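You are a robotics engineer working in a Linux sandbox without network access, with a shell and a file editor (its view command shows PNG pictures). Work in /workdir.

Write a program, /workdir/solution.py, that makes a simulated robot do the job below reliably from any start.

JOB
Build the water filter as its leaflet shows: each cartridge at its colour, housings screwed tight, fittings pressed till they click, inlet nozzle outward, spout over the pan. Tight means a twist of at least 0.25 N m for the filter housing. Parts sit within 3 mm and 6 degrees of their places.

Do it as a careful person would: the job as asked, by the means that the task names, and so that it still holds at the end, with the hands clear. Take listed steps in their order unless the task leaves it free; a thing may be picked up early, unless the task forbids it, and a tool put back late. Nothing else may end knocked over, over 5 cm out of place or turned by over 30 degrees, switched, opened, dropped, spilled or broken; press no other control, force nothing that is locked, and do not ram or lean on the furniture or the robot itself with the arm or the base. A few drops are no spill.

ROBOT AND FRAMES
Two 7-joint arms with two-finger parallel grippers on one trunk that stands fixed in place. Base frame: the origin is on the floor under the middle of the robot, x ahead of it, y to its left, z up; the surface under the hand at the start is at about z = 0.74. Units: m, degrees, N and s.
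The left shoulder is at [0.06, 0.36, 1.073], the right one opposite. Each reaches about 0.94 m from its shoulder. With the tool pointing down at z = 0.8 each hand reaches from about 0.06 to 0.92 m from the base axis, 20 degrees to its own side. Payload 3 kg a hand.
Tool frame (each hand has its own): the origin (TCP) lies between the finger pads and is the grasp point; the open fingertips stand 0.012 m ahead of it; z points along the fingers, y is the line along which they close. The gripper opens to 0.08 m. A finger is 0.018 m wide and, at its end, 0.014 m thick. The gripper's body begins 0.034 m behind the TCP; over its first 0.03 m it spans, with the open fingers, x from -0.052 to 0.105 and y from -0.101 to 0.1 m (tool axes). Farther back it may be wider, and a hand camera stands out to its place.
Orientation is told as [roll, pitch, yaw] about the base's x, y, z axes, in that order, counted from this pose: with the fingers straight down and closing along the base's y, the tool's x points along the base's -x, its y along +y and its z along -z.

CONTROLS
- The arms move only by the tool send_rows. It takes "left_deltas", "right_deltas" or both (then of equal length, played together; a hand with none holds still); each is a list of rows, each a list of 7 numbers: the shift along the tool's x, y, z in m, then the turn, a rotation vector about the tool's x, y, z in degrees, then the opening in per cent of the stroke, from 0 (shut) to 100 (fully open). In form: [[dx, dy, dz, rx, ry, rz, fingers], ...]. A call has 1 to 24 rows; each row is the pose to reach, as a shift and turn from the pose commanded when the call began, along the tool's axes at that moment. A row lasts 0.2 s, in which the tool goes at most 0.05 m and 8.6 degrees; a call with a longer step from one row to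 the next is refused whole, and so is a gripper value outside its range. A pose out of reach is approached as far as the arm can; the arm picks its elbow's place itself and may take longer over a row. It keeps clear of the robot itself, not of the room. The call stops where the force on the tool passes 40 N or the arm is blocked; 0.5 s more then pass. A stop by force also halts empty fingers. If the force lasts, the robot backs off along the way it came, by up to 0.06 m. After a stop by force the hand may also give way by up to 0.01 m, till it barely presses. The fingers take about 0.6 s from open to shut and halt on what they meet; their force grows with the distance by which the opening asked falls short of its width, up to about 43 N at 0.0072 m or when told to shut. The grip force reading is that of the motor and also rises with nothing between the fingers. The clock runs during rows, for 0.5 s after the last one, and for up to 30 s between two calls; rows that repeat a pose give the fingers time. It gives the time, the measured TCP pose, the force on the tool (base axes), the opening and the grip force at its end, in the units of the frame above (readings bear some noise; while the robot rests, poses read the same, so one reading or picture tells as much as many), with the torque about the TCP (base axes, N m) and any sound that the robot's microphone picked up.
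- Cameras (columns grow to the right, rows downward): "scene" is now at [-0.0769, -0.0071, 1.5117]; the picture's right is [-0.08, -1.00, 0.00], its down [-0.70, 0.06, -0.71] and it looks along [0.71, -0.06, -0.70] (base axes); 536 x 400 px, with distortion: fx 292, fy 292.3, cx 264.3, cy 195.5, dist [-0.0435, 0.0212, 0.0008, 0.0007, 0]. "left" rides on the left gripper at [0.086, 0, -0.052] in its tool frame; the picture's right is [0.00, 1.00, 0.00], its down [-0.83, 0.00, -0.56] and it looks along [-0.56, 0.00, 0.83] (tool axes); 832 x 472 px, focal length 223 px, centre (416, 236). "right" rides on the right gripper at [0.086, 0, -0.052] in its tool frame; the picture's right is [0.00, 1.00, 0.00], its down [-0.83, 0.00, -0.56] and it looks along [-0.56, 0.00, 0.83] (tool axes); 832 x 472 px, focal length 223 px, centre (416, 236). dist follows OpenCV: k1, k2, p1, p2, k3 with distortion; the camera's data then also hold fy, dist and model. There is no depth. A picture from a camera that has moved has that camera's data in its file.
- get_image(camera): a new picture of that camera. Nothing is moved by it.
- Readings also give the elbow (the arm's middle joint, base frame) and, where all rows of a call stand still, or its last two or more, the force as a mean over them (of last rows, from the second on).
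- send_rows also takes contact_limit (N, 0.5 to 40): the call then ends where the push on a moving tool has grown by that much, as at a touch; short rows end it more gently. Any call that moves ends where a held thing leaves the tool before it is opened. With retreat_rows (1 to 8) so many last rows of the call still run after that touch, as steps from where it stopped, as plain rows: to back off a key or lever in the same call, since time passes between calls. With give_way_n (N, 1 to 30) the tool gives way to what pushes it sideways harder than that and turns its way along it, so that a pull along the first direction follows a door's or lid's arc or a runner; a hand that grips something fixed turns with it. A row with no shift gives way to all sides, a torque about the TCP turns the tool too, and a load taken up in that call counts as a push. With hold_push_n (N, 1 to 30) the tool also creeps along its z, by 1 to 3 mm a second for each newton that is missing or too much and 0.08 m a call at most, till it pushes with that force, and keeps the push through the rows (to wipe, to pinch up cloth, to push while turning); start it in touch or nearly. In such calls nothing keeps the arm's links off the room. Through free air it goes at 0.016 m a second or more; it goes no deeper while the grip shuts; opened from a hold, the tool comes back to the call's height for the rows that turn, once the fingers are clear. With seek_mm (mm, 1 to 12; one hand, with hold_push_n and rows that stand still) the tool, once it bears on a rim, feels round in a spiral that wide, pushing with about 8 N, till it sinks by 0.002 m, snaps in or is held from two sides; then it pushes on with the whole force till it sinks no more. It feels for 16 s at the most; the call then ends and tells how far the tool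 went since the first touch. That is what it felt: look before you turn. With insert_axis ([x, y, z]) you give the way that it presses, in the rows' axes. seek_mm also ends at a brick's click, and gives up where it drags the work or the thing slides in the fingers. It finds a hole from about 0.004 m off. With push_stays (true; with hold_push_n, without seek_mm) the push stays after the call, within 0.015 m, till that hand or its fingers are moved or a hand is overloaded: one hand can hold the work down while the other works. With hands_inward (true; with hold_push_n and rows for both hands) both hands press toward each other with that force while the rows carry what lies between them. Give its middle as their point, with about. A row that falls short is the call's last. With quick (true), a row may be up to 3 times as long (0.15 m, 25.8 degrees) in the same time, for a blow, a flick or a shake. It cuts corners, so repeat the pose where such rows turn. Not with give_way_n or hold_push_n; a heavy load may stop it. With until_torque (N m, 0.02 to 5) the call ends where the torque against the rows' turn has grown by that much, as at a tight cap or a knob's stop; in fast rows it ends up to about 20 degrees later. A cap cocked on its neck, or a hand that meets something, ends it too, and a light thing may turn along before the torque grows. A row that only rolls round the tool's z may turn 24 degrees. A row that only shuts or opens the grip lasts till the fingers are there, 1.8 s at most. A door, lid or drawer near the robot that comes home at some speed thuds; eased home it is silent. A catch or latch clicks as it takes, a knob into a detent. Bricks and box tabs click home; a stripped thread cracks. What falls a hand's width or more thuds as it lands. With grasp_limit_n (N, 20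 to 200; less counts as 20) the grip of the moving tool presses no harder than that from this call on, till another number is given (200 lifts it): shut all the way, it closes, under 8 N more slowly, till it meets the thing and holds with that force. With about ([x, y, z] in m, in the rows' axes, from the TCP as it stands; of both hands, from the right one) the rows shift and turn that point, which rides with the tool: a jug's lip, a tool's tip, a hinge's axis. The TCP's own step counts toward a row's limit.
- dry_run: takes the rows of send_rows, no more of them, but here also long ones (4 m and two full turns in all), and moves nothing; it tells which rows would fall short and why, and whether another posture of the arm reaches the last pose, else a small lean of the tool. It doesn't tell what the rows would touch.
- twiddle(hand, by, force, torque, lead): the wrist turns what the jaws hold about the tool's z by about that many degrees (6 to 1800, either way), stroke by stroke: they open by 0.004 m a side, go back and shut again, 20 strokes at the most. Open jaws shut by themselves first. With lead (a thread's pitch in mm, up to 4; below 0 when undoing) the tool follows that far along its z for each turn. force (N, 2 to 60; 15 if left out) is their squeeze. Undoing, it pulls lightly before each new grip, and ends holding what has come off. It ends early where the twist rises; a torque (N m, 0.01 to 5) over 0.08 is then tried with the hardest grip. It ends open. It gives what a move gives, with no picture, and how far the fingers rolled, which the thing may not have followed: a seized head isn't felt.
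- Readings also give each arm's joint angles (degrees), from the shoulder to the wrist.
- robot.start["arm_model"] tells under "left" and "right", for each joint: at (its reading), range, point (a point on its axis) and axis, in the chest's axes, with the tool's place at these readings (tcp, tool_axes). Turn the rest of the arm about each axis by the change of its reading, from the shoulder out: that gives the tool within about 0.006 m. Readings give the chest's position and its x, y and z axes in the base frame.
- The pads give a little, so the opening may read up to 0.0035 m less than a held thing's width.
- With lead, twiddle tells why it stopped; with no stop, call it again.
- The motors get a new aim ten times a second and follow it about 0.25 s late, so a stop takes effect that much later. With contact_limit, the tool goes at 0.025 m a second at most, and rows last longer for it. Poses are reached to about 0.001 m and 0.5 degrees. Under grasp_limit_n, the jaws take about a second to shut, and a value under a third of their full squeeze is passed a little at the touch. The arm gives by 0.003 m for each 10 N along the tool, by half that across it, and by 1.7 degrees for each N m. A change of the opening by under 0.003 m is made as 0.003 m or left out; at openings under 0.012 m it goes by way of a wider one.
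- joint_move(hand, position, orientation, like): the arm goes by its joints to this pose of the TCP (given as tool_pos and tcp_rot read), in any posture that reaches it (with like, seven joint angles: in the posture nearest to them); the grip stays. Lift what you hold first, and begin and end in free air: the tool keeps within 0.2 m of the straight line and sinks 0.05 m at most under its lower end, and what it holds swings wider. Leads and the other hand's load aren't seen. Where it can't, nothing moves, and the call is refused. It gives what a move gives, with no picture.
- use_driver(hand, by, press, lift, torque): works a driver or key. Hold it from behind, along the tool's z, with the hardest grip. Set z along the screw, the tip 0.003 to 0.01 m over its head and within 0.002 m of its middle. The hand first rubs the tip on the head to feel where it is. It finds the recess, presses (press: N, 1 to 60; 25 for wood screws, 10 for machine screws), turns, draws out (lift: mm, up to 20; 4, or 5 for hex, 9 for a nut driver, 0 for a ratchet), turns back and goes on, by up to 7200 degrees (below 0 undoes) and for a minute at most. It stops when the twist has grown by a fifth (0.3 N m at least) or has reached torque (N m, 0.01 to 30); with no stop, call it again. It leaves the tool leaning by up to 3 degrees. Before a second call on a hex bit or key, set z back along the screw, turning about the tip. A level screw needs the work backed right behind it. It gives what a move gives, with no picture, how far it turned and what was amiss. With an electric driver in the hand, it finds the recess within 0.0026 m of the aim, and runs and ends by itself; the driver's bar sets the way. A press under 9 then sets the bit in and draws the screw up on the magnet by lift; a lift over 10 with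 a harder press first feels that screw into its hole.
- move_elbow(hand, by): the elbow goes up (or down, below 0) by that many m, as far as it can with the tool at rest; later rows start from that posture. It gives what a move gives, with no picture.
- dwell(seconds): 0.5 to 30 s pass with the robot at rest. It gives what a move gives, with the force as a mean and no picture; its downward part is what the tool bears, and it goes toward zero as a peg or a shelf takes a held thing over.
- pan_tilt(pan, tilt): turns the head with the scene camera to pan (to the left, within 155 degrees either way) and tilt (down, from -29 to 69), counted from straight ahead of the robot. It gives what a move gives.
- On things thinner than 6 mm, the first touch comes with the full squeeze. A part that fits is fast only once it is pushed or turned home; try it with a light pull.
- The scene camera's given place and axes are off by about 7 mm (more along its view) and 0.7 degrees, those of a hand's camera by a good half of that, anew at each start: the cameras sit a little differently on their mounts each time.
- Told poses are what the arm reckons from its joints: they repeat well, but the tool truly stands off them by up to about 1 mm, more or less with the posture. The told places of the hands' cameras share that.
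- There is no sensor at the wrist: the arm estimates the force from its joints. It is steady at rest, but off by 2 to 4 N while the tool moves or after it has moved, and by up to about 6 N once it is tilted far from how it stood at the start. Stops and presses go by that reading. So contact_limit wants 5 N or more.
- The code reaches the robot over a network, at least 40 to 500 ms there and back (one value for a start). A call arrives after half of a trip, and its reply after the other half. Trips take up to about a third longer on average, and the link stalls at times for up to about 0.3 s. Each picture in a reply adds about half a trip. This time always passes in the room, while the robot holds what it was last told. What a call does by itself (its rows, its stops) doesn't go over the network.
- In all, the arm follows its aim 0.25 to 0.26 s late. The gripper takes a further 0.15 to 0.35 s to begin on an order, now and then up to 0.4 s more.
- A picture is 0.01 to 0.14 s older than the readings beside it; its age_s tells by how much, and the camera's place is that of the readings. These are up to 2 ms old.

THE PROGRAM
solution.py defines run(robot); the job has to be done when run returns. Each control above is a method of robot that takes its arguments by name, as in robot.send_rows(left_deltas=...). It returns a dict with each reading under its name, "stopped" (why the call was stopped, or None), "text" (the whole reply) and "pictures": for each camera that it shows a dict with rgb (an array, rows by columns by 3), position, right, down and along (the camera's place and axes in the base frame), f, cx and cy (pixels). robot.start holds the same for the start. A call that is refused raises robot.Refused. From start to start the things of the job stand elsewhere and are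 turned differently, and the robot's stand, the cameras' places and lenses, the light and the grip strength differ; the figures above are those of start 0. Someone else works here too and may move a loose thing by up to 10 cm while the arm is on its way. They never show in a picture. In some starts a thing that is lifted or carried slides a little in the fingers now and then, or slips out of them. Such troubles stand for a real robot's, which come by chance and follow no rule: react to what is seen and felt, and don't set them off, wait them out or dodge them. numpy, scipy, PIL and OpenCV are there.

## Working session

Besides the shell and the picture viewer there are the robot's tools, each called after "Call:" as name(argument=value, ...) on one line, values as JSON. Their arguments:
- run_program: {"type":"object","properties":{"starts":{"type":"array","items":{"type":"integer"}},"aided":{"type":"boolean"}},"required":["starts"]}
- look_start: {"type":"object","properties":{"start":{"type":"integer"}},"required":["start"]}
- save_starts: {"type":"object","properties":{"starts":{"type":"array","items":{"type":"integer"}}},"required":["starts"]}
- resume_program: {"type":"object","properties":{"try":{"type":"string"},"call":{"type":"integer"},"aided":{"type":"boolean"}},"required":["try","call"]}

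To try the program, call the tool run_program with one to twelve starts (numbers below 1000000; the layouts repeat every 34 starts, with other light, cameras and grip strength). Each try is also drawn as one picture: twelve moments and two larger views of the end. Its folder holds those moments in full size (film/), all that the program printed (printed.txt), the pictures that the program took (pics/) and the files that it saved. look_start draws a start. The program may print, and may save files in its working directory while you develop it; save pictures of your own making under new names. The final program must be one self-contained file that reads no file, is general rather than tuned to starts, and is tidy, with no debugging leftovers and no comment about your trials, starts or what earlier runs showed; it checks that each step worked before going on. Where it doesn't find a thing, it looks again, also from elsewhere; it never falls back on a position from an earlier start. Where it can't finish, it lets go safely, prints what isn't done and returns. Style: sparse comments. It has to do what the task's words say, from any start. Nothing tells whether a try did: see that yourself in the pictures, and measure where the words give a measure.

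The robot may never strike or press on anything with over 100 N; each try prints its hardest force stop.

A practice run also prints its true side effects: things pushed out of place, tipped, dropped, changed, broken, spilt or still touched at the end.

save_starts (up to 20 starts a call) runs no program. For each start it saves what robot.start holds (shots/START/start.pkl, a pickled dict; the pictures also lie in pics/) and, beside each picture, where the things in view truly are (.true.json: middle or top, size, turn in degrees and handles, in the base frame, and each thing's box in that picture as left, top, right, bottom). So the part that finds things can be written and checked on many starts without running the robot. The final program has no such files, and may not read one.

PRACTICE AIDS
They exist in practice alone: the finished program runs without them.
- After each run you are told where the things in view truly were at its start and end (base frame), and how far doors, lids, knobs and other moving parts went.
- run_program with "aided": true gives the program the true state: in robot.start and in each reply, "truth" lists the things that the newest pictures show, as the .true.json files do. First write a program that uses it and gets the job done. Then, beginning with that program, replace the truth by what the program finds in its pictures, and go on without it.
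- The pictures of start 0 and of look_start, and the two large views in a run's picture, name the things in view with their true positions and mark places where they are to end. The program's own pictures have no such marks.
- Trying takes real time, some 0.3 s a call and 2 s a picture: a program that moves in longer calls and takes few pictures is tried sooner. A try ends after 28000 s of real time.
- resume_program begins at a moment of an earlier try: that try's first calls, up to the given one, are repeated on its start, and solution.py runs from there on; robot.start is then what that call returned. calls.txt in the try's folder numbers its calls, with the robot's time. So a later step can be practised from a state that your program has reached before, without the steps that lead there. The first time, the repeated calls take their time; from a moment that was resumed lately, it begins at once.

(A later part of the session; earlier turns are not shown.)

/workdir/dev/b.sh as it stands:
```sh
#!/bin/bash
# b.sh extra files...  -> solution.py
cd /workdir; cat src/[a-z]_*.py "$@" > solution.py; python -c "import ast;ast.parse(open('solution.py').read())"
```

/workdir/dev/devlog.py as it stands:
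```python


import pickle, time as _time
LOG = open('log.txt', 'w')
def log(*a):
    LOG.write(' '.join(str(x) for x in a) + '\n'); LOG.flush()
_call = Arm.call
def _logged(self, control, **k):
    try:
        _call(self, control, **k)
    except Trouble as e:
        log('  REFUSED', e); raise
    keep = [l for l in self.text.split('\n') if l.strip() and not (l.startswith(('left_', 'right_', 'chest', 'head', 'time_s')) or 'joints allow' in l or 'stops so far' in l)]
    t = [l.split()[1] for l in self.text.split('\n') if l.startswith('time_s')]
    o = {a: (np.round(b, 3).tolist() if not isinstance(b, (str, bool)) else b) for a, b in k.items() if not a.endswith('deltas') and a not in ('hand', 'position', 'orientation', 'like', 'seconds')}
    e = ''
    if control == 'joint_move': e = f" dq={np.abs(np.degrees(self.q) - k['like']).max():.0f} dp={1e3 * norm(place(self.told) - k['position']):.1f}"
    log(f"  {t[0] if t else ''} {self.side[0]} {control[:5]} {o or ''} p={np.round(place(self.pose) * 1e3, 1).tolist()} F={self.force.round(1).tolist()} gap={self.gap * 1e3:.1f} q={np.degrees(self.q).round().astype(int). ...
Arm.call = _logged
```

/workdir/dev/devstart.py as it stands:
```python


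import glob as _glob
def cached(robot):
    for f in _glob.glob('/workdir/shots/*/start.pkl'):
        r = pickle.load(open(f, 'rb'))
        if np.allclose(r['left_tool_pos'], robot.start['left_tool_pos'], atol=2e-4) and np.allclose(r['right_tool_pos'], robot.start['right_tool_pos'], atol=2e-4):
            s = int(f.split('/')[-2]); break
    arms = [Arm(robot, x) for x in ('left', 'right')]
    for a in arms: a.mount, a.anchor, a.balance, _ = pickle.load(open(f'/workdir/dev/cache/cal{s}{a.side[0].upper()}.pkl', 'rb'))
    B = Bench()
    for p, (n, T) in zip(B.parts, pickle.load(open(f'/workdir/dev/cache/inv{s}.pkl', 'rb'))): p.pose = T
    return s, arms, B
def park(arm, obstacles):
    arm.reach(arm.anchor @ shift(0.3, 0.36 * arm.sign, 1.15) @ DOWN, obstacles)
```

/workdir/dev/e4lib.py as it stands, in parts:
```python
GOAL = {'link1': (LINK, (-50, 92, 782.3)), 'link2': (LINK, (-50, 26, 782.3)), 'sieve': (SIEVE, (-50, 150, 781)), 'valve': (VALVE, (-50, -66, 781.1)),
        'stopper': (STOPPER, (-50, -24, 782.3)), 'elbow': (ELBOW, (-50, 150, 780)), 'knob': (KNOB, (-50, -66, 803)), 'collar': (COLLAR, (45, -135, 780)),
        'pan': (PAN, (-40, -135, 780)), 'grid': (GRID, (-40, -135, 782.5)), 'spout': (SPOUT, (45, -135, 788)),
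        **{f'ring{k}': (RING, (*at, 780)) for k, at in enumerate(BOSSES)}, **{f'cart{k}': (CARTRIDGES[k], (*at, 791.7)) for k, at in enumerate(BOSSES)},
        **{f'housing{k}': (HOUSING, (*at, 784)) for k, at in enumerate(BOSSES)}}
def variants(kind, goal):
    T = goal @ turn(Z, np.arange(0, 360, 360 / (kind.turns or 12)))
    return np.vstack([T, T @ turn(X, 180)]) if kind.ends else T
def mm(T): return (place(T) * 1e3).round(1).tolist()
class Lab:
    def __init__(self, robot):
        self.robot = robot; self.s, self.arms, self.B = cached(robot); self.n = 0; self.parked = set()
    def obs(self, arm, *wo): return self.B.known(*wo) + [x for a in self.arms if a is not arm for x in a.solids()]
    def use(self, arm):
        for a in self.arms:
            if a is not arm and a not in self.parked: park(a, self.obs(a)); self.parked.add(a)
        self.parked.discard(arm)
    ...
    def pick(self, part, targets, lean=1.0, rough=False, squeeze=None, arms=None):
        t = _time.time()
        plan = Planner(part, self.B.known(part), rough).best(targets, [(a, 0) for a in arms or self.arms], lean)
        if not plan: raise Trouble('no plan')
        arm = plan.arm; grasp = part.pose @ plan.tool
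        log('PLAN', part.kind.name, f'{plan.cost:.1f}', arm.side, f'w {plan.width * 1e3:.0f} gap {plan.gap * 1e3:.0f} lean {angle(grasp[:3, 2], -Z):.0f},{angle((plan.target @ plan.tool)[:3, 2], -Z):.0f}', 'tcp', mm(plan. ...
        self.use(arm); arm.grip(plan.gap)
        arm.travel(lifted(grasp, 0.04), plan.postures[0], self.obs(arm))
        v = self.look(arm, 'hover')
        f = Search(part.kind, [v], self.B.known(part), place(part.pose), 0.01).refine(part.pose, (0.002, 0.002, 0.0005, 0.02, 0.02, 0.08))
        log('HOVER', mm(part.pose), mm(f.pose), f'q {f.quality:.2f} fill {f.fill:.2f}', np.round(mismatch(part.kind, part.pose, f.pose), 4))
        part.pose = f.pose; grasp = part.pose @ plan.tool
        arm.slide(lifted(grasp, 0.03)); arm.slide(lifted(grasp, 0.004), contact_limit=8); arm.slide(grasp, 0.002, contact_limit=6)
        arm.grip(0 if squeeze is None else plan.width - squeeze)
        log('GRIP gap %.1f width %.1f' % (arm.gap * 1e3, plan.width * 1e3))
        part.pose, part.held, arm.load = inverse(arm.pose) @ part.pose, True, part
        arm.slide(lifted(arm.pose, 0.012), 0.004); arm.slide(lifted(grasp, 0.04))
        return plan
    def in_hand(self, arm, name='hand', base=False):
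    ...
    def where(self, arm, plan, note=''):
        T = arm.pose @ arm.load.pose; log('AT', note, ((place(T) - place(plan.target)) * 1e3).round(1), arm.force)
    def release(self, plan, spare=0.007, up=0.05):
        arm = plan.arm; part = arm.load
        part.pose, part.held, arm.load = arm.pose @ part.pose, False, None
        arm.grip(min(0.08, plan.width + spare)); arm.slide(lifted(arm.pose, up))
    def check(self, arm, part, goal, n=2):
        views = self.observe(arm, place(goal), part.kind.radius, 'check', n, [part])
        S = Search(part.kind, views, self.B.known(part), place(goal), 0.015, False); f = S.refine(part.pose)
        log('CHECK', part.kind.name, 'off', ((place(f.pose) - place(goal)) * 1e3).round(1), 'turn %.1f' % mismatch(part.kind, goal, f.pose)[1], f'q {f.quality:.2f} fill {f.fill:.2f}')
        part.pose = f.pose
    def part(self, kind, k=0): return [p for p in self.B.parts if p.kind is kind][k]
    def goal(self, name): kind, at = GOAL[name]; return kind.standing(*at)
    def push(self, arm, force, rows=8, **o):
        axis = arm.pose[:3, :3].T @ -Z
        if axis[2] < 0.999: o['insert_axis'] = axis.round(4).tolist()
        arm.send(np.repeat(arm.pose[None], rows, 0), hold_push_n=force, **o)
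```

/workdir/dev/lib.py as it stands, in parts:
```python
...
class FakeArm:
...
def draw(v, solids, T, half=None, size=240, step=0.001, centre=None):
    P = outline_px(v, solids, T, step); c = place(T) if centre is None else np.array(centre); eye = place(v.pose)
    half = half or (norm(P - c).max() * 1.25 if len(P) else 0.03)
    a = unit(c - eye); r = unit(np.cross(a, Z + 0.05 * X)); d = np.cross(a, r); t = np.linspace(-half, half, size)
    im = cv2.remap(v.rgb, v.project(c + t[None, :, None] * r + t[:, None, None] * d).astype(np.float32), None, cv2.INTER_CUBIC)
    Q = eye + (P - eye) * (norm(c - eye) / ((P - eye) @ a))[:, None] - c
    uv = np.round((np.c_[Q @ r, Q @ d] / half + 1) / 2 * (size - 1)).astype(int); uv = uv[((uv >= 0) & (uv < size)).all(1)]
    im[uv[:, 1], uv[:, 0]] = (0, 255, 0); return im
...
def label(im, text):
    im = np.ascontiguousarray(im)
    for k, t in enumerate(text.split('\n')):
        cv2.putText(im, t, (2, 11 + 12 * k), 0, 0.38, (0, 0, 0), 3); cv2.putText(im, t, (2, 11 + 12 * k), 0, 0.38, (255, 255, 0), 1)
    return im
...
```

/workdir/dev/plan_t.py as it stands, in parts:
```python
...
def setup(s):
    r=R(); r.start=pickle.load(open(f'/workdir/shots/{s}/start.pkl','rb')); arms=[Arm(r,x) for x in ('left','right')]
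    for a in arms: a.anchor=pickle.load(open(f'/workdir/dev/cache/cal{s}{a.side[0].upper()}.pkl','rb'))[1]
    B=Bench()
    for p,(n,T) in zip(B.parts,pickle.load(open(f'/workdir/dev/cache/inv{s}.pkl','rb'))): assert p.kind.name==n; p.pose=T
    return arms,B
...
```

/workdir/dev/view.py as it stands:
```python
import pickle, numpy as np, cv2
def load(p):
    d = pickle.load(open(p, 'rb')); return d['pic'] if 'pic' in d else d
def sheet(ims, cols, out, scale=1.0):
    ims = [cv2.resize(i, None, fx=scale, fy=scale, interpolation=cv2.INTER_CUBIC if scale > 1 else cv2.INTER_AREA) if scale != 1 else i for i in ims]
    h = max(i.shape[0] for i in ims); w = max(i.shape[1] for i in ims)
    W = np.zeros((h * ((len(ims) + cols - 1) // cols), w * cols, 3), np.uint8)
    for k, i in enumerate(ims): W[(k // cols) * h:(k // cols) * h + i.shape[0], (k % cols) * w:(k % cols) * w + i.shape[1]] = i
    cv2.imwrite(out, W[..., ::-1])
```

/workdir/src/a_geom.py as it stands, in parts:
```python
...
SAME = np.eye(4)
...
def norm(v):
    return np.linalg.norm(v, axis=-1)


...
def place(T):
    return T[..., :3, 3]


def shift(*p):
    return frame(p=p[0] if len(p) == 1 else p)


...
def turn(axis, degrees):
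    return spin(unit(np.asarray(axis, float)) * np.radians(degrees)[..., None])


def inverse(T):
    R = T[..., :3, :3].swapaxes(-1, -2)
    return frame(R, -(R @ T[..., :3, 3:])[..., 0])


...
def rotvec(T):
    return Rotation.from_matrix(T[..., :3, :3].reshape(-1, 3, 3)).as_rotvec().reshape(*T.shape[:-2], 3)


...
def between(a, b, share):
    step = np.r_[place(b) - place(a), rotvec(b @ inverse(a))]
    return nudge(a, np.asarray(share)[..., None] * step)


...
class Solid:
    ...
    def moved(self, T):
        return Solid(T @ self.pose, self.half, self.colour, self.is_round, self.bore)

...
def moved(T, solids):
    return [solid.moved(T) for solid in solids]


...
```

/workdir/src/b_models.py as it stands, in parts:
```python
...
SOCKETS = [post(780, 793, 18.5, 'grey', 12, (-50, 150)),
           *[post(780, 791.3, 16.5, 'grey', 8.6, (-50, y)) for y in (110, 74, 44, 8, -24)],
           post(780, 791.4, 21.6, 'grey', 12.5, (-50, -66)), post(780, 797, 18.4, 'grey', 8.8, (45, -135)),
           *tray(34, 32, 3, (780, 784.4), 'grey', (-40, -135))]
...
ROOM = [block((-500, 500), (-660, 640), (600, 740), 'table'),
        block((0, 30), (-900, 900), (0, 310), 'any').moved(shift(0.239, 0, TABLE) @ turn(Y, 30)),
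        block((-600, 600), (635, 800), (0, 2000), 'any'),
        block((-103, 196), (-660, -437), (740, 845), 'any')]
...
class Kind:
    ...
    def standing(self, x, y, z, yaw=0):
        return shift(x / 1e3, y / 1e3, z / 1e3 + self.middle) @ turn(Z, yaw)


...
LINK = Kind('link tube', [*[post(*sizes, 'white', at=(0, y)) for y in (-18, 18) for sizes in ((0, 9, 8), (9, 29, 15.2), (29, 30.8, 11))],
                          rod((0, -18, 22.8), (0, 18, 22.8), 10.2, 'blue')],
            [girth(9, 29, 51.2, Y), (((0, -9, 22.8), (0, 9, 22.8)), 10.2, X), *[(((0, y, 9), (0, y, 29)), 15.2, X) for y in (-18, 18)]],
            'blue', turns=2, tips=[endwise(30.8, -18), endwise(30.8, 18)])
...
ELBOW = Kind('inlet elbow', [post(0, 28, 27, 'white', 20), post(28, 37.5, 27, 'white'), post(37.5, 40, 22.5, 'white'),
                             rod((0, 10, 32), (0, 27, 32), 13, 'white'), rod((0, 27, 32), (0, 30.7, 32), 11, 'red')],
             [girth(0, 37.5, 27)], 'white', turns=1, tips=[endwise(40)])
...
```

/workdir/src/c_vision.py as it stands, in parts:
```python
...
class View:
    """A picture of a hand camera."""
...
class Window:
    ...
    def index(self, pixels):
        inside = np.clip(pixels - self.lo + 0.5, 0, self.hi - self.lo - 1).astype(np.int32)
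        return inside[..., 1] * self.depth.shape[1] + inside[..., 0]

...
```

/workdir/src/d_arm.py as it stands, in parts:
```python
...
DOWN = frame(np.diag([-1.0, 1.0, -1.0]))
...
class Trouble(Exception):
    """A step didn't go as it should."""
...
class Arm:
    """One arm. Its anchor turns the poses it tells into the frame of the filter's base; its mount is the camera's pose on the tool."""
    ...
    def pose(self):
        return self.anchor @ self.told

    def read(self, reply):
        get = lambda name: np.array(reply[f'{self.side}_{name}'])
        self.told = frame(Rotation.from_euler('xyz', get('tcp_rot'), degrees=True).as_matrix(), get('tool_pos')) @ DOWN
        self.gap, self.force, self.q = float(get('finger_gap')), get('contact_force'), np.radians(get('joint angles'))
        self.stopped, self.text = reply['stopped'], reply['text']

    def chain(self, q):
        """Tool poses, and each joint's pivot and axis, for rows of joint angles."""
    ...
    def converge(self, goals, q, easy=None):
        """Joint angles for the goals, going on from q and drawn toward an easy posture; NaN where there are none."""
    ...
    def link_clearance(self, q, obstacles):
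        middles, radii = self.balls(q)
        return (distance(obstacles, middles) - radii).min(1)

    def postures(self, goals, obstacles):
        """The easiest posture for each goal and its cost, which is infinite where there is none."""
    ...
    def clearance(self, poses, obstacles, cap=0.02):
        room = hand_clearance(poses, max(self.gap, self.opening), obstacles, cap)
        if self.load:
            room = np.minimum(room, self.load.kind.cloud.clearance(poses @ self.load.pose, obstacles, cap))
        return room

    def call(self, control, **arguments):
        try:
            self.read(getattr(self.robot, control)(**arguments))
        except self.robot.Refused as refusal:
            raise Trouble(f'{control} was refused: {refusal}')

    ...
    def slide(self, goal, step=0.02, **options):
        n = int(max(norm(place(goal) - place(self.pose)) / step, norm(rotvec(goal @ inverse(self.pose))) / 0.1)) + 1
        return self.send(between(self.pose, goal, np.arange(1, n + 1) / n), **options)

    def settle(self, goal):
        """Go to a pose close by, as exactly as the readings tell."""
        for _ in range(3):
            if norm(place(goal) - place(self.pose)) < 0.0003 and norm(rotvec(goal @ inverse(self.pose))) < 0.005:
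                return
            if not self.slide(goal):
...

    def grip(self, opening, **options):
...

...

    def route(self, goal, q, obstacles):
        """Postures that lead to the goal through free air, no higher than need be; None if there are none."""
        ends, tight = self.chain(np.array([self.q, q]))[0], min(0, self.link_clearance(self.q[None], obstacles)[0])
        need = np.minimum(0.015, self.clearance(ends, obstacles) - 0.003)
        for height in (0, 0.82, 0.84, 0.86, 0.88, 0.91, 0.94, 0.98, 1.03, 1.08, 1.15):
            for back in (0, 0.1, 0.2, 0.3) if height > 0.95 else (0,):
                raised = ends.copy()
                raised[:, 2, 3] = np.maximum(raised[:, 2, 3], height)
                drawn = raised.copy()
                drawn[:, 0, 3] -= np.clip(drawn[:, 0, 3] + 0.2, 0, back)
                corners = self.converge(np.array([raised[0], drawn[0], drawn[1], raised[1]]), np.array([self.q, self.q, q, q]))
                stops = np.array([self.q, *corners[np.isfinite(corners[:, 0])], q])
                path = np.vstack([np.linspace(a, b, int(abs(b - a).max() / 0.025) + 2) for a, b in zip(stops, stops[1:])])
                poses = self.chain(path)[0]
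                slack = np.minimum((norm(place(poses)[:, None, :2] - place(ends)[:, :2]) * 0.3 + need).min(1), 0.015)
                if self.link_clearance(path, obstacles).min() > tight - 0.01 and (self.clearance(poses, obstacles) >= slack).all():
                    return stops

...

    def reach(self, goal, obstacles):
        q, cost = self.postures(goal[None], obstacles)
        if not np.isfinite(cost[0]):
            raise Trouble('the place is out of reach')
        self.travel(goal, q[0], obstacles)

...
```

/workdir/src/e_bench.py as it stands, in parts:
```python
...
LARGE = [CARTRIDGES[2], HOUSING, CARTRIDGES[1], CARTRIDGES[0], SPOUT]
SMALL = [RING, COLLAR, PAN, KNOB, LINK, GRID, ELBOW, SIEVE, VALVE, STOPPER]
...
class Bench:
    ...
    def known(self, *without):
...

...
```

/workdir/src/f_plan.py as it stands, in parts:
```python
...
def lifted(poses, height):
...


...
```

```bash
cd /workdir; export OMP_NUM_THREADS=1 OPENBLAS_NUM_THREADS=1; cat >> dev/lib.py <<'E'
KINDS={k.name:k for k in LARGE+SMALL}
def loadv(f):
    d=pickle.load(open(f,'rb')); a=FakeArm('x'); a.anchor,a.mount,a.balance,a.told,a.gap=d['anchor'],d['mount'],d['balance'],d['tool'],d['gap']
    L=d['lens']; v=View(a,dict(rgb=d['rgb'],f=L[0,0],cx=L[0,2]+0.5,cy=L[1,2]+0.5)); v.parts=[(KINDS[n],(a.anchor@a.told@T if h else T)) for n,T,h in d['parts'] if T is not None]; v.name=os.path.basename(f)[:-4]; return v
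def crop(v,c,half=0.04,size=400,lines=False):
    im=draw(v,[s for k,T in v.parts for s in moved(T,k.solids) if norm(place(T)-c)<half*1.5]+SOCKETS if lines else ROOM[3:],SAME,half,size,centre=c); return label((255*(im/255.)**0.8).astype(np.uint8),v.name)
E
ls runs/010_start10/ | head -50 | tr '\n' ' '; grep -i -c "click\|sound" runs/010_start10/log.txt runs/010_start10/calls.txt; python - <<'E'
import sys; sys.path.insert(0,'dev')
from lib import *
V=[loadv(f) for f in sorted(glob.glob('runs/010_start10/v*check.pkl'))]
C=[(-.05,.092,.795)]*2+[(.045,-.135,.785)]*2+[(-.04,-.135,.79)]*4
sheet([crop(v,np.array(c),0.05) for v,c in zip(V,C)],4,'/tmp/a.png')
E
```

```text
calls.txt film film.png log.txt pics printed.txt solution.py v001_hover.pkl v002_hand.pkl v003_over.pkl v004_check.pkl v005_check.pkl v006_hover.pkl v007_hand.pkl v008_hover.pkl v009_hand.pkl v010_hover.pkl v011_hand.pkl v012_over.pkl v013_check.pkl v014_check.pkl v015_hover.pkl v016_hand.pkl v017_over.pkl v018_check.pkl v019_check.pkl v020_hover.pkl v021_hand.pkl v022_over.pkl v023_check.pkl v024_check.pkl runs/010_start10/log.txt:0
runs/010_start10/calls.txt:0
```

View /tmp/a.png

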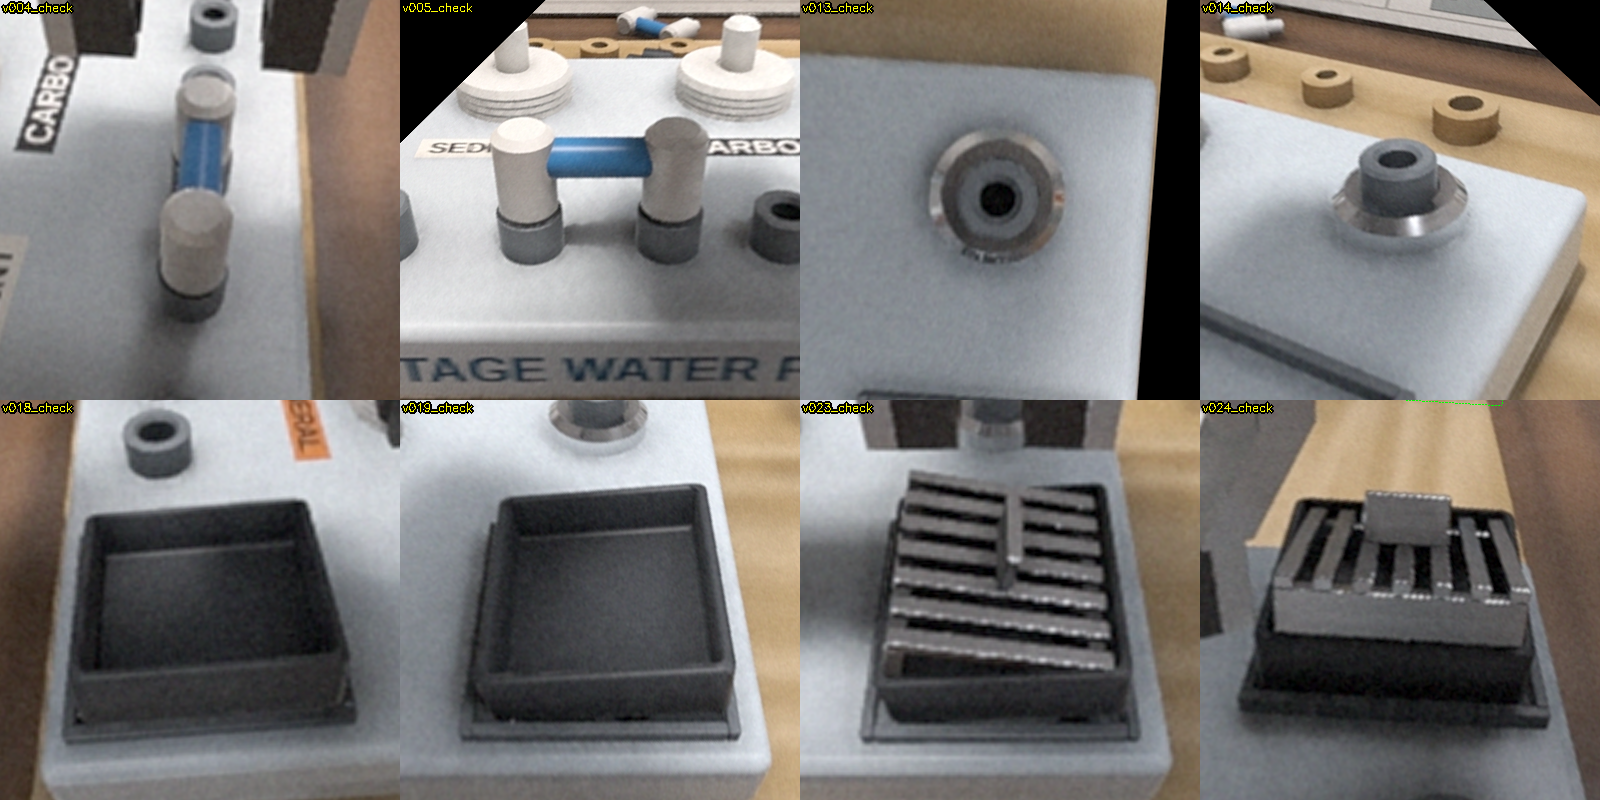

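```bash
cd /workdir; python - <<'E'
s=open('dev/devstart.py').read()
a=s.index("def cached"); b=s.index("    for a in arms")
s=s[:a]+'''def cached(robot, s=None):
    now = robot.start
    for f in _glob.glob('/workdir/shots/*/start.pkl') if s is None else ():
        r = pickle.load(open(f, 'rb'))
        if np.allclose(r['left_tool_pos'], robot.start['left_tool_pos'], atol=2e-4) and np.allclose(r['right_tool_pos'], robot.start['right_tool_pos'], atol=2e-4):
            s = int(f.split('/')[-2]); break
    robot.start = pickle.load(open(f'/workdir/shots/{s}/start.pkl', 'rb'))
    arms = [Arm(robot, x) for x in ('left', 'right')]
    if 'left_tool_pos' not in now: now = robot.dwell(seconds=0.5)
    for a in arms: a.read(now); a.opening = a.gap
'''+s[b:]
open('dev/devstart.py','w').write(s)
s=open('dev/e4lib.py').read()
s=s.replace("def __init__(self, robot):","def __init__(self, robot, s=None, last=None):").replace("cached(robot); self.n = 0; self.parked = set()","""cached(robot, s); self.n = 0; self.parked = set()
        if last:
            d = pickle.load(open(last, 'rb'))
            for p, (_, T, h) in zip(self.B.parts, d['parts']): p.pose, p.held = T, h""")
open('dev/e4lib.py','w').write(s)
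E
cat > dev/e5.py <<'E'


def run(robot):
    L = Lab(robot, 10, '/workdir/runs/010_start10/v024_check.pkl')
    a = L.arms[0]; L.use(a); a.grip(0.022)
    top = shift(-0.05, 0.092, 0.7823 + 0.0308 + 0.012) @ DOWN
    a.reach(lifted(top, 0.03), L.obs(a)); a.slide(lifted(top, 0.008)); a.settle(lifted(top, 0.006))
    a.slide(lifted(top, -0.004), 0.001, contact_limit=5); log('touch', mm(a.pose @ inverse(top)), (a.pose[2, 3] - top[2, 3]) * 1e3)
    for f in (5, 10, 15, 20, 25, 30):
        L.push(a, f, 10); log('push', f, (a.pose[2, 3] - top[2, 3]) * 1e3)
    log(a.text)
    a.slide(lifted(top, 0.006), 0.002); a.slide(lifted(top, -0.004), 0.001, contact_limit=5); log('touch', (a.pose[2, 3] - top[2, 3]) * 1e3)
    a.slide(lifted(top, 0.04))
    L.check(a, L.part(LINK, 1), L.goal('link1'))
E
dev/b.sh dev/devlog.py dev/devstart.py dev/e4lib.py dev/e5.py; tail -3 runs/010_start10/calls.txt | cut -c1-200
cat > dev/lg.sh <<'E'
#!/bin/bash
grep -v "^  [0-9.]* [lr] \(joint\|dwell\).* $" $1/log.txt | grep -v "send_  p=.* $" | sed 's/ q=\[[^]]*\]//; s/; the commanded pose[^"]*//; s/the force on the tool changed by as much as was asked/touch/' | cut -c1-${2:-420}
E
chmod +x dev/lg.sh
```

```text
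161 219.1 s joint_move
162 220.2 s dwell
163 220.3 s get_image
```

Call:
resume_program(try="runs/010_start10", call=162)

```text
start 10: the program ran to its end; ended at 262 s after 26 calls; force stops 0; side effects: none; picture: runs/011_start10/film.png
truly, at the start (base frame, m): sealing ring middle [0.583, 0.285, 0.76], turned -90.0 degrees; sediment cartridge middle [0.704, 0.234, 0.796], turned -72.0 degrees; sealing ring middle [0.583, 0.195, 0.76], turned -90.0 degrees; carbon cartridge middle [0.668, 0.174, 0.796], turned -90.0 degrees; sealing ring middle [0.678, -0.42, 0.76], turned -90.0 degrees; mineral cartridge middle [0.676, 0.34, 0.796], turned -68.0 degrees; inlet sieve middle [0.817, -0.464, 0.753], turned -92.0 degrees; drip pan middle [0.433, -0.211, 0.749], turned 172.0 degrees; drip grid middle [0.618, -0.34, 0.761], turned 118.0 degrees; spout collar middle [0.763, -0.385, 0.762], turned -90.0 degrees; filter housing middle [0.766, 0.345, 0.775], turned 0.0 degrees; filter housing middle [0.822, 0.235, 0.773], turned 0.0 degrees; filter housing middle [0.765, 0.134, 0.809], turned -90.0 degrees; link tube middle [0.837, -0.002, 0.747], turned -133.0 degrees; link tube middle [0.772, 0.054, 0.764], turned -165.0 degrees; inlet elbow middle [0.678, -0.296, 0.769], turned -90.0 degrees
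truly, at the end (base frame, m): sealing ring middle [0.583, 0.285, 0.76], turned -90.0 degrees; sediment cartridge middle [0.704, 0.234, 0.796], turned -72.0 degrees; sealing ring middle [0.583, 0.195, 0.76], turned -90.0 degrees; carbon cartridge middle [0.668, 0.174, 0.796], turned -90.0 degrees; sealing ring middle [0.678, -0.42, 0.76], turned -90.0 degrees; mineral cartridge middle [0.676, 0.34, 0.796], turned -68.0 degrees; inlet sieve middle [0.732, -0.072, 0.755], turned 9.0 degrees; drip pan middle [0.589, -0.191, 0.79], turned 90.0 degrees; drip grid middle [0.588, -0.191, 0.805], turned 90.0 degrees; spout collar middle [0.674, -0.19, 0.783], turned -121.0 degrees; filter housing middle [0.767, 0.345, 0.775], turned 0.0 degrees; filter housing middle [0.822, 0.235, 0.773], turned 0.0 degrees; filter housing middle [0.765, 0.134, 0.809], turned -90.0 degrees; link tube middle [0.837, -0.002, 0.747], turned -133.0 degrees; link tube middle [0.578, 0.037, 0.798], turned -90.0 degrees; inlet elbow middle [0.678, -0.296, 0.769], turned -90.0 degrees
```

```bash
cd /workdir; d=$(ls -d runs/* | tail -1); echo $d; dev/lg.sh $d
```

```text
runs/011_start10
  235.1 l send_ {'contact_limit': 5} p=[-50.3, 92.3, 827.0] F=[0.5, -0.9, 1.8] gap=21.8 STOP ["stopped in row 6 (left hand): touch"]
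touch [1.3, 1.8, 1.8] 1.8530791424720139
  237.8 l send_ {'hold_push_n': 5} p=[-50.2, 92.1, 826.8] F=[-0.1, -0.6, 4.7] gap=21.8 
push 5 1.653079142472036
  240.4 l send_ {'hold_push_n': 10} p=[-50.1, 92.1, 826.7] F=[-2.1, 0.8, 10.9] gap=21.8 
push 10 1.553079142472047
  243.1 l send_ {'hold_push_n': 15} p=[-50.0, 92.1, 826.7] F=[-3.5, 1.9, 14.9] gap=21.8 
push 15 1.553079142472047
  245.7 l send_ {'hold_push_n': 20} p=[-50.0, 91.9, 825.6] F=[-4.0, 2.9, 19.3] gap=21.8 ['heard: snap']
push 20 0.45307914247205705
  248.3 l send_ {'hold_push_n': 25} p=[-49.9, 91.8, 825.6] F=[-6.7, 4.4, 25.8] gap=21.8 
push 25 0.45307914247205705
  251.0 l send_ {'hold_push_n': 30} p=[-49.7, 91.7, 825.6] F=[-7.7, 5.3, 29.7] gap=21.8 
push 30 0.45307914247205705
time_s: 251.0
left_tool_pos: [0.58, 0.037, 0.8257]
left_tcp_rot: [-0.1, -0.2, 0.2]
left_contact_force: [-7.7, 5.3, 29.7]
left_mean force: [-7.77, 5.31, 29.6]
left_ft_torque: [0.18, 0.14, 0.25]
left_finger_gap: 0.0218
left_grip_force: 1.7
left_joint angles: [25.8, 31.8, 6.1, 113.3, -5.6, 34.9, 35.7]
left_elbow: [0.2692, 0.249, 1.299]
right_tool_pos: [0.2994, -0.3596, 1.1501]
right_tcp_rot: [0.1, 0.0, -0.1]
right_contact_force: [-0.4, 1.0, 1.2]
right_mean force: [-0.38, 0.72, 1.12]
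right_ft_torque: [-0.16, 0.02, -0.07]
right_finger_gap: 0.0101
right_grip_force: 0.0
right_joint angles: [-1.6, -61.0, 1.0, 154.5, 1.0, 86.4, -1.1]
right_elbow: [-0.176, -0.3519, 1.299]
left joints allow a turn about the tool's z of: [280.0, -120.0]
chest position: [-0.0006, 0.0, 1.0731]
chest axes: [[1.0, 0.0, 0.0008], [0.0, 1.0, -0.0001], [-0.0008, 0.0001, 1.0]]
head pan, tilt: [0.9, 47.3]
  253.5 l send_ {'contact_limit': 5} p=[-50.2, 91.8, 825.7] F=[1.2, -0.3, 0.9] gap=21.8 STOP ["stopped in row 3 (left hand): touch"]
touch 0.553079142472046
CHECK link tube off [-0.3 -0.3  0.5] turn 0.4 q 0.73 fill 0.81
```

```bash
cd /workdir; export OMP_NUM_THREADS=1 OPENBLAS_NUM_THREADS=1
grep -A14 "PLAN inlet elbow" runs/010_start10/log.txt | cut -c1-170; cat > /tmp/t.py <<'E'
import sys; sys.path.insert(0,'/workdir/dev')
from plan_t import *
arms,B=setup(10); l,a=arms
d=pickle.load(open('/workdir/runs/010_start10/v009_hand.pkl','rb'))
for p,(_,T,h) in zip(B.parts,d['parts']): p.pose,p.held=T,h
p=[p for p in B.parts if p.kind is ELBOW][0]; a.load=p; a.told=d['tool']; a.gap=0.026; a.opening=0
import re
q=[x for x in open('/workdir/runs/010_start10/log.txt').read().split('TROUBLE there')[0].split('\n') if 'q=[' in x][-1]; a.q=np.radians(eval(re.search(r'q=(\[.*?\])',q).group(1)))
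goal=lifted(ELBOW.standing(-50,150,780)@inverse(p.pose),0.04); K=B.known()
q,c=a.postures(goal[None],K); print(np.degrees(q),c,np.degrees(a.q))
print(a.route(goal,q[0],K))
ends=a.chain(np.array([a.q,q[0]]))[0]; print(place(ends),a.clearance(ends,K),a.link_clearance(np.array([a.q,q[0]]),K))
E
python /tmp/t.py
```

```text
PLAN inlet elbow 0.5 right w 27 gap 43 lean 15,15 tcp [0.0, 0.0, 12.2] 4.8s
  82.5 r send_  p=[29.9, 73.1, 938.8] F=[-0.6, 2.2, 0.0] gap=42.5 q=[33, 37, 7, 86, -39, 63, -69] 
  83.8 r joint  p=[30.0, 73.6, 979.8] F=[0.4, 2.0, -1.4] gap=42.5 q=[33, 34, 7, 85, -38, 67, -71] dq=0 dp=0.2 
  86.2 r joint  p=[52.0, -94.2, 969.5] F=[-0.3, 2.0, 0.1] gap=42.5 q=[18, 27, 3, 96, -10, 62, -4] dq=0 dp=0.5 
  88.6 r joint  p=[49.8, -250.3, 979.4] F=[1.7, 1.1, -0.2] gap=42.5 q=[4, 20, -3, 106, 18, 59, 64] dq=1 dp=0.7 
  90.0 r joint  p=[49.9, -250.6, 822.2] F=[0.2, 0.9, 0.4] gap=42.5 q=[4, 35, -1, 108, 23, 43, 58] dq=2 dp=0.6 
  91.2 r dwell  p=[49.9, -250.6, 822.5] F=[0.0, 1.1, 0.6] gap=42.5 q=[4, 35, -1, 108, 23, 43, 58] 
HOVER [50.2, -250.0, 770.2] [49.0, -249.9, 770.2] q 0.63 fill 0.90 [0.0012 0.8175]
  92.2 r send_  p=[49.1, -249.3, 812.2] F=[-1.4, 1.2, -1.2] gap=42.5 q=[4, 36, -1, 107, 23, 43, 57] 
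  93.9 r send_ {'contact_limit': 8} p=[49.0, -250.2, 786.6] F=[0.4, 1.8, -0.4] gap=42.5 q=[2, 39, 1, 106, 22, 40, 57] 
  95.2 r send_ {'contact_limit': 6} p=[48.8, -250.4, 782.5] F=[0.5, 1.2, 1.1] gap=42.5 q=[2, 39, 1, 106, 22, 40, 57] 
  96.9 r send_  p=[48.5, -250.4, 782.1] F=[0.4, -0.4, 1.9] gap=26.1 q=[2, 40, 1, 106, 22, 40, 57] 
GRIP gap 26.1 width 27.0
  98.3 r send_  p=[48.4, -249.8, 794.3] F=[1.1, 0.4, -1.4] gap=26.1 q=[2, 38, 1, 107, 22, 41, 58] 
  99.4 r send_  p=[49.3, -249.7, 822.3] F=[-0.2, 0.0, -0.5] gap=26.1 q=[2, 35, 0, 108, 21, 43, 59] 
[[39.254 38.374 -0.212 97.807 22.12  40.769 95.023]] [0.232] [  2.  35.   0. 108.  21.  43.  58.]
None
[[ 0.046 -0.255  0.816]
 [-0.05   0.15   0.852]] [0.02 0.02] [0.08  0.162]
```

```bash
cd /workdir; export OMP_NUM_THREADS=1 OPENBLAS_NUM_THREADS=1; python - <<'E'
s=open('src/d_arm.py').read()
a=s.index('    def route'); b=s.index('    def reach')
s=s[:a]+'''    def way_out(self, pose, obstacles):
        """The way up from a pose that has the most room, per unit of height, and how high it stays free."""
        rises = np.arange(0, 0.3, 0.008)
        ways = np.array([Z, Z - X * 0.4, Z - X, Z + Y * 0.5, Z - Y * 0.5, Z - X * 0.7 + Y, Z - X * 0.7 - Y, Z + X * 0.4])
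        rooms = []
        for way in ways:
            rooms.append(self.clearance(shift(np.outer(rises, way)) @ pose, obstacles, 0.008))
            if rooms[-1].min() >= min(0.006, rooms[-1][0] - 0.001):
                return way, np.inf
        k = np.argmax([room[1:].min() for room in rooms])
        tight = rooms[k] < min(0.0005, rooms[k][0] - 0.001)
        return ways[k], pose[2, 3] + rises[tight][0] - 0.008 if tight.any() else np.inf

    def route(self, goal, q, obstacles):
        """Poses and postures that lead to the goal through free air, no higher than need be.

        The first and the last leg are straight; the joints turn evenly in those between.
        """
        ends, postures = np.array([self.pose, goal]), np.array([self.q, q])
        ways, ceilings = (np.array(x) for x in zip(*[self.way_out(end, obstacles) for end in ends]))
        tight = min(0.008, self.link_clearance(postures, obstacles).min() - 0.005)
        for height in (0, 0.8, 0.82, 0.84, 0.86, 0.88, 0.9, 0.92, 0.95, 0.98, 1.02, 1.07, 1.15):
            raised = shift(ways * np.maximum(np.minimum(height, ceilings) - ends[:, 2, 3], 0)[:, None]) @ ends
            over = self.converge(raised, postures)
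            if np.isnan(over).any():
                raised = shift(-0.4 * np.maximum(raised[:, 2, 3] - ends[:, 2, 3], 0)[:, None] * X) @ raised
                over = self.converge(raised, postures)
                legs = np.vstack([between(a, b, np.linspace(0.1, 1, 20)) for a, b in zip(ends, raised)])
                if np.isnan(over).any() or self.clearance(legs, obstacles).min() < 0.004:
                    continue
            for back in (0, 0.1, 0.2, 0.3) if height > 0.94 else (0,):
                drawn = self.converge(shift(-np.clip(raised[:, 0, 3] + 0.2, 0, back)[:, None] * X) @ raised, over)
                stops = np.array([over[0], *drawn[np.isfinite(drawn[:, 0])], over[1]])
                path = np.vstack([np.linspace(a, b, int(abs(b - a).max() / 0.025) + 2) for a, b in zip(stops, stops[1:])])
                poses = self.chain(path)[0]
                near = norm(place(poses)[:, None] - place(raised)) + 0.1 * norm(rotvec(poses[:, None] @ inverse(raised)))
                if self.link_clearance(path, obstacles).min() > tight and \\
                        (self.clearance(poses, obstacles) >= np.minimum(0.004 + 0.3 * near.min(1), 0.014)).all():
                    return raised, stops
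        raise Trouble('there is no free way')

    def glide(self, goal, **options):
        if not self.slide(goal, **options):
            raise Trouble(f'the arm was stopped on its way: {self.stopped}')

    def travel(self, goal, q, obstacles):
        raised, stops = self.route(goal, q, obstacles)
        if norm(place(raised[0]) - place(self.pose)) > 0.002:
            self.glide(raised[0])
        path = [p for a, b in zip(stops, stops[1:]) if abs(b - a).max() > 0.02
                for p in np.linspace(a, b, int(abs(b - a).max() / 1.2) + 2)[1:]] or stops[-1:]
        for pose, like in zip([*self.chain(np.array(path))[0][:-1], raised[1]], path):
            told = inverse(self.anchor) @ pose
            self.call('joint_move', hand=self.side, position=place(told).tolist(), like=np.degrees(like).tolist(),
                      orientation=Rotation.from_matrix((told @ DOWN)[:3, :3]).as_euler('xyz', degrees=True).tolist())
            if self.stopped:
                raise Trouble(f'the arm was stopped on its way: {self.stopped}')
        if norm(place(goal) - place(self.pose)) > 0.002:
            self.glide(goal)

'''+s[b:]
open('src/d_arm.py','w').write(s)
s=open('dev/devlog.py').read()
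s=s.replace("dp={1e3 * norm(place(self.told) - k['position']):.1f}","fk={1e3 * norm(place(self.chain(self.q[None])[0][0]) - place(self.pose)):.1f}")
open('dev/devlog.py','w').write(s)
E
cat >> dev/e4lib.py <<'E'
    def attempt(self, f):
        try: f()
        except Trouble as e:
            log('TROUBLE', e)
            for a in self.arms:
                if a.load: a.load.pose, a.load.held, a.load = None, False, None
    def fit(self, name, k, height, steps, off=(0, 0), after=None, **o):
        L = self; kind = GOAL[name][0]; part = L.part(kind, k); goal = L.goal(name); log('=====', name)
        plan = L.pick(part, variants(kind, goal), **o); arm = plan.arm
        L.in_hand(arm); L.over(plan, height, off); L.where(arm, plan, 'start')
        arm.slide(lifted(arm.pose, -height - 0.006), 0.0015, contact_limit=5); L.where(arm, plan, 'touch')
        for force, extra in steps:
            L.push(arm, force, **extra); L.where(arm, plan, f'push {force} {extra}')
        L.release(plan)
        if after: after(arm, part, plan)
        L.check(arm, part, plan.target)
    def press(self, arm, point, gap=0.0, yaw=0, forces=(8, 14, 20, 25, 30)):
        top = shift(np.array(point) + Z * 0.012) @ turn(Z, yaw) @ DOWN
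        arm.grip(gap); arm.reach(lifted(top, 0.02), self.obs(arm)); arm.slide(lifted(top, 0.008)); arm.settle(lifted(top, 0.007))
        arm.slide(lifted(top, -0.004), 0.0015, contact_limit=5); log('touch %.1f' % ((arm.pose[2, 3] - top[2, 3]) * 1e3))
        for f in forces:
            self.push(arm, f, 8); log('push', f, '%.1f' % ((arm.pose[2, 3] - top[2, 3]) * 1e3))
            if 'heard' in arm.text: break
        arm.slide(lifted(top, 0.03))
E
cat > dev/e6.py <<'E'


def run(robot):
    L = Lab(robot)
    ramp = [(8, {}), (14, {}), (20, {}), (25, {}), (30, {})]
    if L.s == 15:
        L.attempt(lambda: L.fit('sieve', 0, 0.015, [(5, {}), (10, {})]))
        L.attempt(lambda: L.fit('valve', 0, 0.012, [(8, dict(seek_mm=3))], after=lambda arm, part, plan: L.press(arm, (-0.05, -0.066, 0.8131))))
        L.attempt(lambda: L.fit('elbow', 0, 0.03, ramp, lean=3))
        L.attempt(lambda: L.fit('knob', 0, 0.015, ramp, lean=3))
        L.attempt(lambda: L.fit('collar', 0, 0.02, [], lean=3))
        L.attempt(lambda: L.fit('spout', 0, 0.012, ramp, lean=3))
    else:
        for k, squeeze in enumerate((0.001, 0.003, None)):
            L.attempt(lambda: L.fit(f'ring{k}', k, 0.018, [], squeeze=squeeze, lean=3))
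        for k in (0, 1, 2):
            L.attempt(lambda: L.fit(f'cart{k}', 0, 0.022, [(8, {}), (20, {})], lean=3))
E
dev/b.sh dev/devlog.py dev/devstart.py dev/e4lib.py dev/e6.py
```

```text
(no output)
```

Call:
run_program(starts=[15,8])

```text
start 15: the program crashed; ended at 147 s after 81 calls; force stops 0; side effects: none; picture: runs/012_start15/film.png
truly, at the start (base frame, m): sealing ring middle [0.583, 0.485, 0.76], turned -90.0 degrees; sediment cartridge middle [0.668, 0.442, 0.796], turned -90.0 degrees; sealing ring middle [0.583, 0.395, 0.76], turned -90.0 degrees; carbon cartridge middle [0.668, 0.374, 0.796], turned -90.0 degrees; sealing ring middle [0.678, -0.22, 0.76], turned -90.0 degrees; mineral cartridge middle [0.735, 0.542, 0.796], turned 144.0 degrees; inlet sieve middle [0.644, -0.108, 0.762], turned 105.0 degrees; drip pan middle [0.407, 0.037, 0.749], turned 19.0 degrees; drip grid middle [0.594, -0.235, 0.761], turned 15.0 degrees; spout collar middle [0.763, -0.185, 0.762], turned -90.0 degrees; filter housing middle [0.819, 0.501, 0.773], turned 0.0 degrees; filter housing middle [0.782, 0.406, 0.775], turned 0.0 degrees; filter housing middle [0.765, 0.334, 0.809], turned -90.0 degrees; link tube middle [0.829, 0.156, 0.747], turned 83.0 degrees; link tube middle [0.763, 0.031, 0.766], turned 93.0 degrees; inlet elbow middle [0.678, -0.096, 0.769], turned -90.0 degrees
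truly, at the end (base frame, m): sealing ring middle [0.583, 0.485, 0.76], turned -90.0 degrees; sediment cartridge middle [0.668, 0.442, 0.796], turned -90.0 degrees; sealing ring middle [0.583, 0.395, 0.76], turned -90.0 degrees; carbon cartridge middle [0.668, 0.374, 0.796], turned -90.0 degrees; sealing ring middle [0.678, -0.22, 0.76], turned -90.0 degrees; mineral cartridge middle [0.735, 0.542, 0.796], turned 143.0 degrees; inlet sieve middle [0.578, 0.295, 0.792], turned 86.0 degrees; drip pan middle [0.407, 0.037, 0.749], turned 19.0 degrees; drip grid middle [0.594, -0.235, 0.761], turned 14.0 degrees; spout collar middle [0.763, -0.185, 0.762], turned -90.0 degrees; filter housing middle [0.819, 0.501, 0.773], turned 0.0 degrees; filter housing middle [0.782, 0.406, 0.775], turned 0.0 degrees; filter housing middle [0.765, 0.334, 0.809], turned -90.0 degrees; link tube middle [0.829, 0.156, 0.747], turned 83.0 degrees; link tube middle [0.763, 0.031, 0.766], turned 93.0 degrees; inlet elbow middle [0.578, 0.304, 0.799], turned -89.0 degrees
Traceback (most recent call last):
  File "solution.py", line 1328, in run
    L.attempt(lambda: L.fit('knob', 0, 0.015, ramp, lean=3))
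    ~~~~~~~~~^^^^^^^^^^^^^^^^^^^^^^^^^^^^^^^^^^^^^^^^^^^^^^^
  File "solution.py", line 1296, in attempt
    try: f()
         ~^^
  File "solution.py", line 1328, in <lambda>
    L.attempt(lambda: L.fit('knob', 0, 0.015, ramp, lean=3))
                      ~~~~~^^^^^^^^^^^^^^^^^^^^^^^^^^^^^^^^
  File "solution.py", line 1303, in fit
    plan = L.pick(part, variants(kind, goal), **o); arm = plan.arm
  File "solution.py", line 1254, in pick
    f = Search(part.kind, [v], self.B.known(part), place(part.pose), 0.01).refine(part.pose, (0.002, 0.002, 0.0005, 0.02, 0.02, 0.08))
  File "solution.py", line 621, in refine
    cameras = inverse(np.array([w.pose for w in self.windows]))
  File "solution.py", line 49, in inverse
    R = T[..., :3, :3].swapaxes(-1, -2)
        ~^^^^^^^^^^^^^
IndexError: too many indices for array: array is 1-dimensional, but 2 were indexed

start 8: the program ran to its end; ended at 181 s after 104 calls; force stops 0; side effects: none; picture: runs/012_start8/film.png
truly, at the start (base frame, m): sealing ring middle [0.583, 0.285, 0.76], turned -90.0 degrees; sediment cartridge middle [0.652, 0.242, 0.796], turned -165.0 degrees; sealing ring middle [0.583, 0.195, 0.76], turned -90.0 degrees; carbon cartridge middle [0.668, 0.174, 0.796], turned -90.0 degrees; sealing ring middle [0.678, -0.42, 0.76], turned -90.0 degrees; mineral cartridge middle [0.659, 0.329, 0.796], turned 134.0 degrees; inlet sieve middle [0.628, -0.454, 0.762], turned -22.0 degrees; drip pan middle [0.519, -0.331, 0.755], turned -127.0 degrees; drip grid middle [0.537, -0.416, 0.757], turned -6.0 degrees; spout collar middle [0.763, -0.385, 0.762], turned -90.0 degrees; filter housing middle [0.788, 0.31, 0.775], turned 0.0 degrees; filter housing middle [0.765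, 0.222, 0.809], turned -90.0 degrees; filter housing middle [0.765, 0.134, 0.809], turned -90.0 degrees; link tube middle [0.838, -0.241, 0.747], turned 79.0 degrees; link tube middle [0.741, 0.042, 0.756], turned 54.0 degrees; inlet elbow middle [0.652, -0.333, 0.76], turned -1.0 degrees
truly, at the end (base frame, m): sealing ring middle [0.583, 0.285, 0.76], turned -90.0 degrees; sediment cartridge middle [0.668, 0.069, 0.838], turned -170.0 degrees; sealing ring middle [0.583, 0.195, 0.76], turned -90.0 degrees; carbon cartridge middle [0.633, 0.037, 0.801], turned -159.0 degrees; sealing ring middle [0.678, -0.42, 0.76], turned -90.0 degrees; mineral cartridge middle [0.668, -0.101, 0.838], turned 123.0 degrees; inlet sieve middle [0.628, -0.454, 0.762], turned -22.0 degrees; drip pan middle [0.519, -0.331, 0.755], turned -127.0 degrees; drip grid middle [0.537, -0.416, 0.757], turned -6.0 degrees; spout collar middle [0.763, -0.385, 0.762], turned -90.0 degrees; filter housing middle [0.788, 0.31, 0.775], turned 0.0 degrees; filter housing middle [0.765, 0.222, 0.809], turned -90.0 degrees; filter housing middle [0.765, 0.134, 0.809], turned -90.0 degrees; link tube middle [0.838, -0.241, 0.747], turned 79.0 degrees; link tube middle [0.741, 0.042, 0.756], turned 54.0 degrees; inlet elbow middle [0.652, -0.333, 0.76], turned -1.0 degrees
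```

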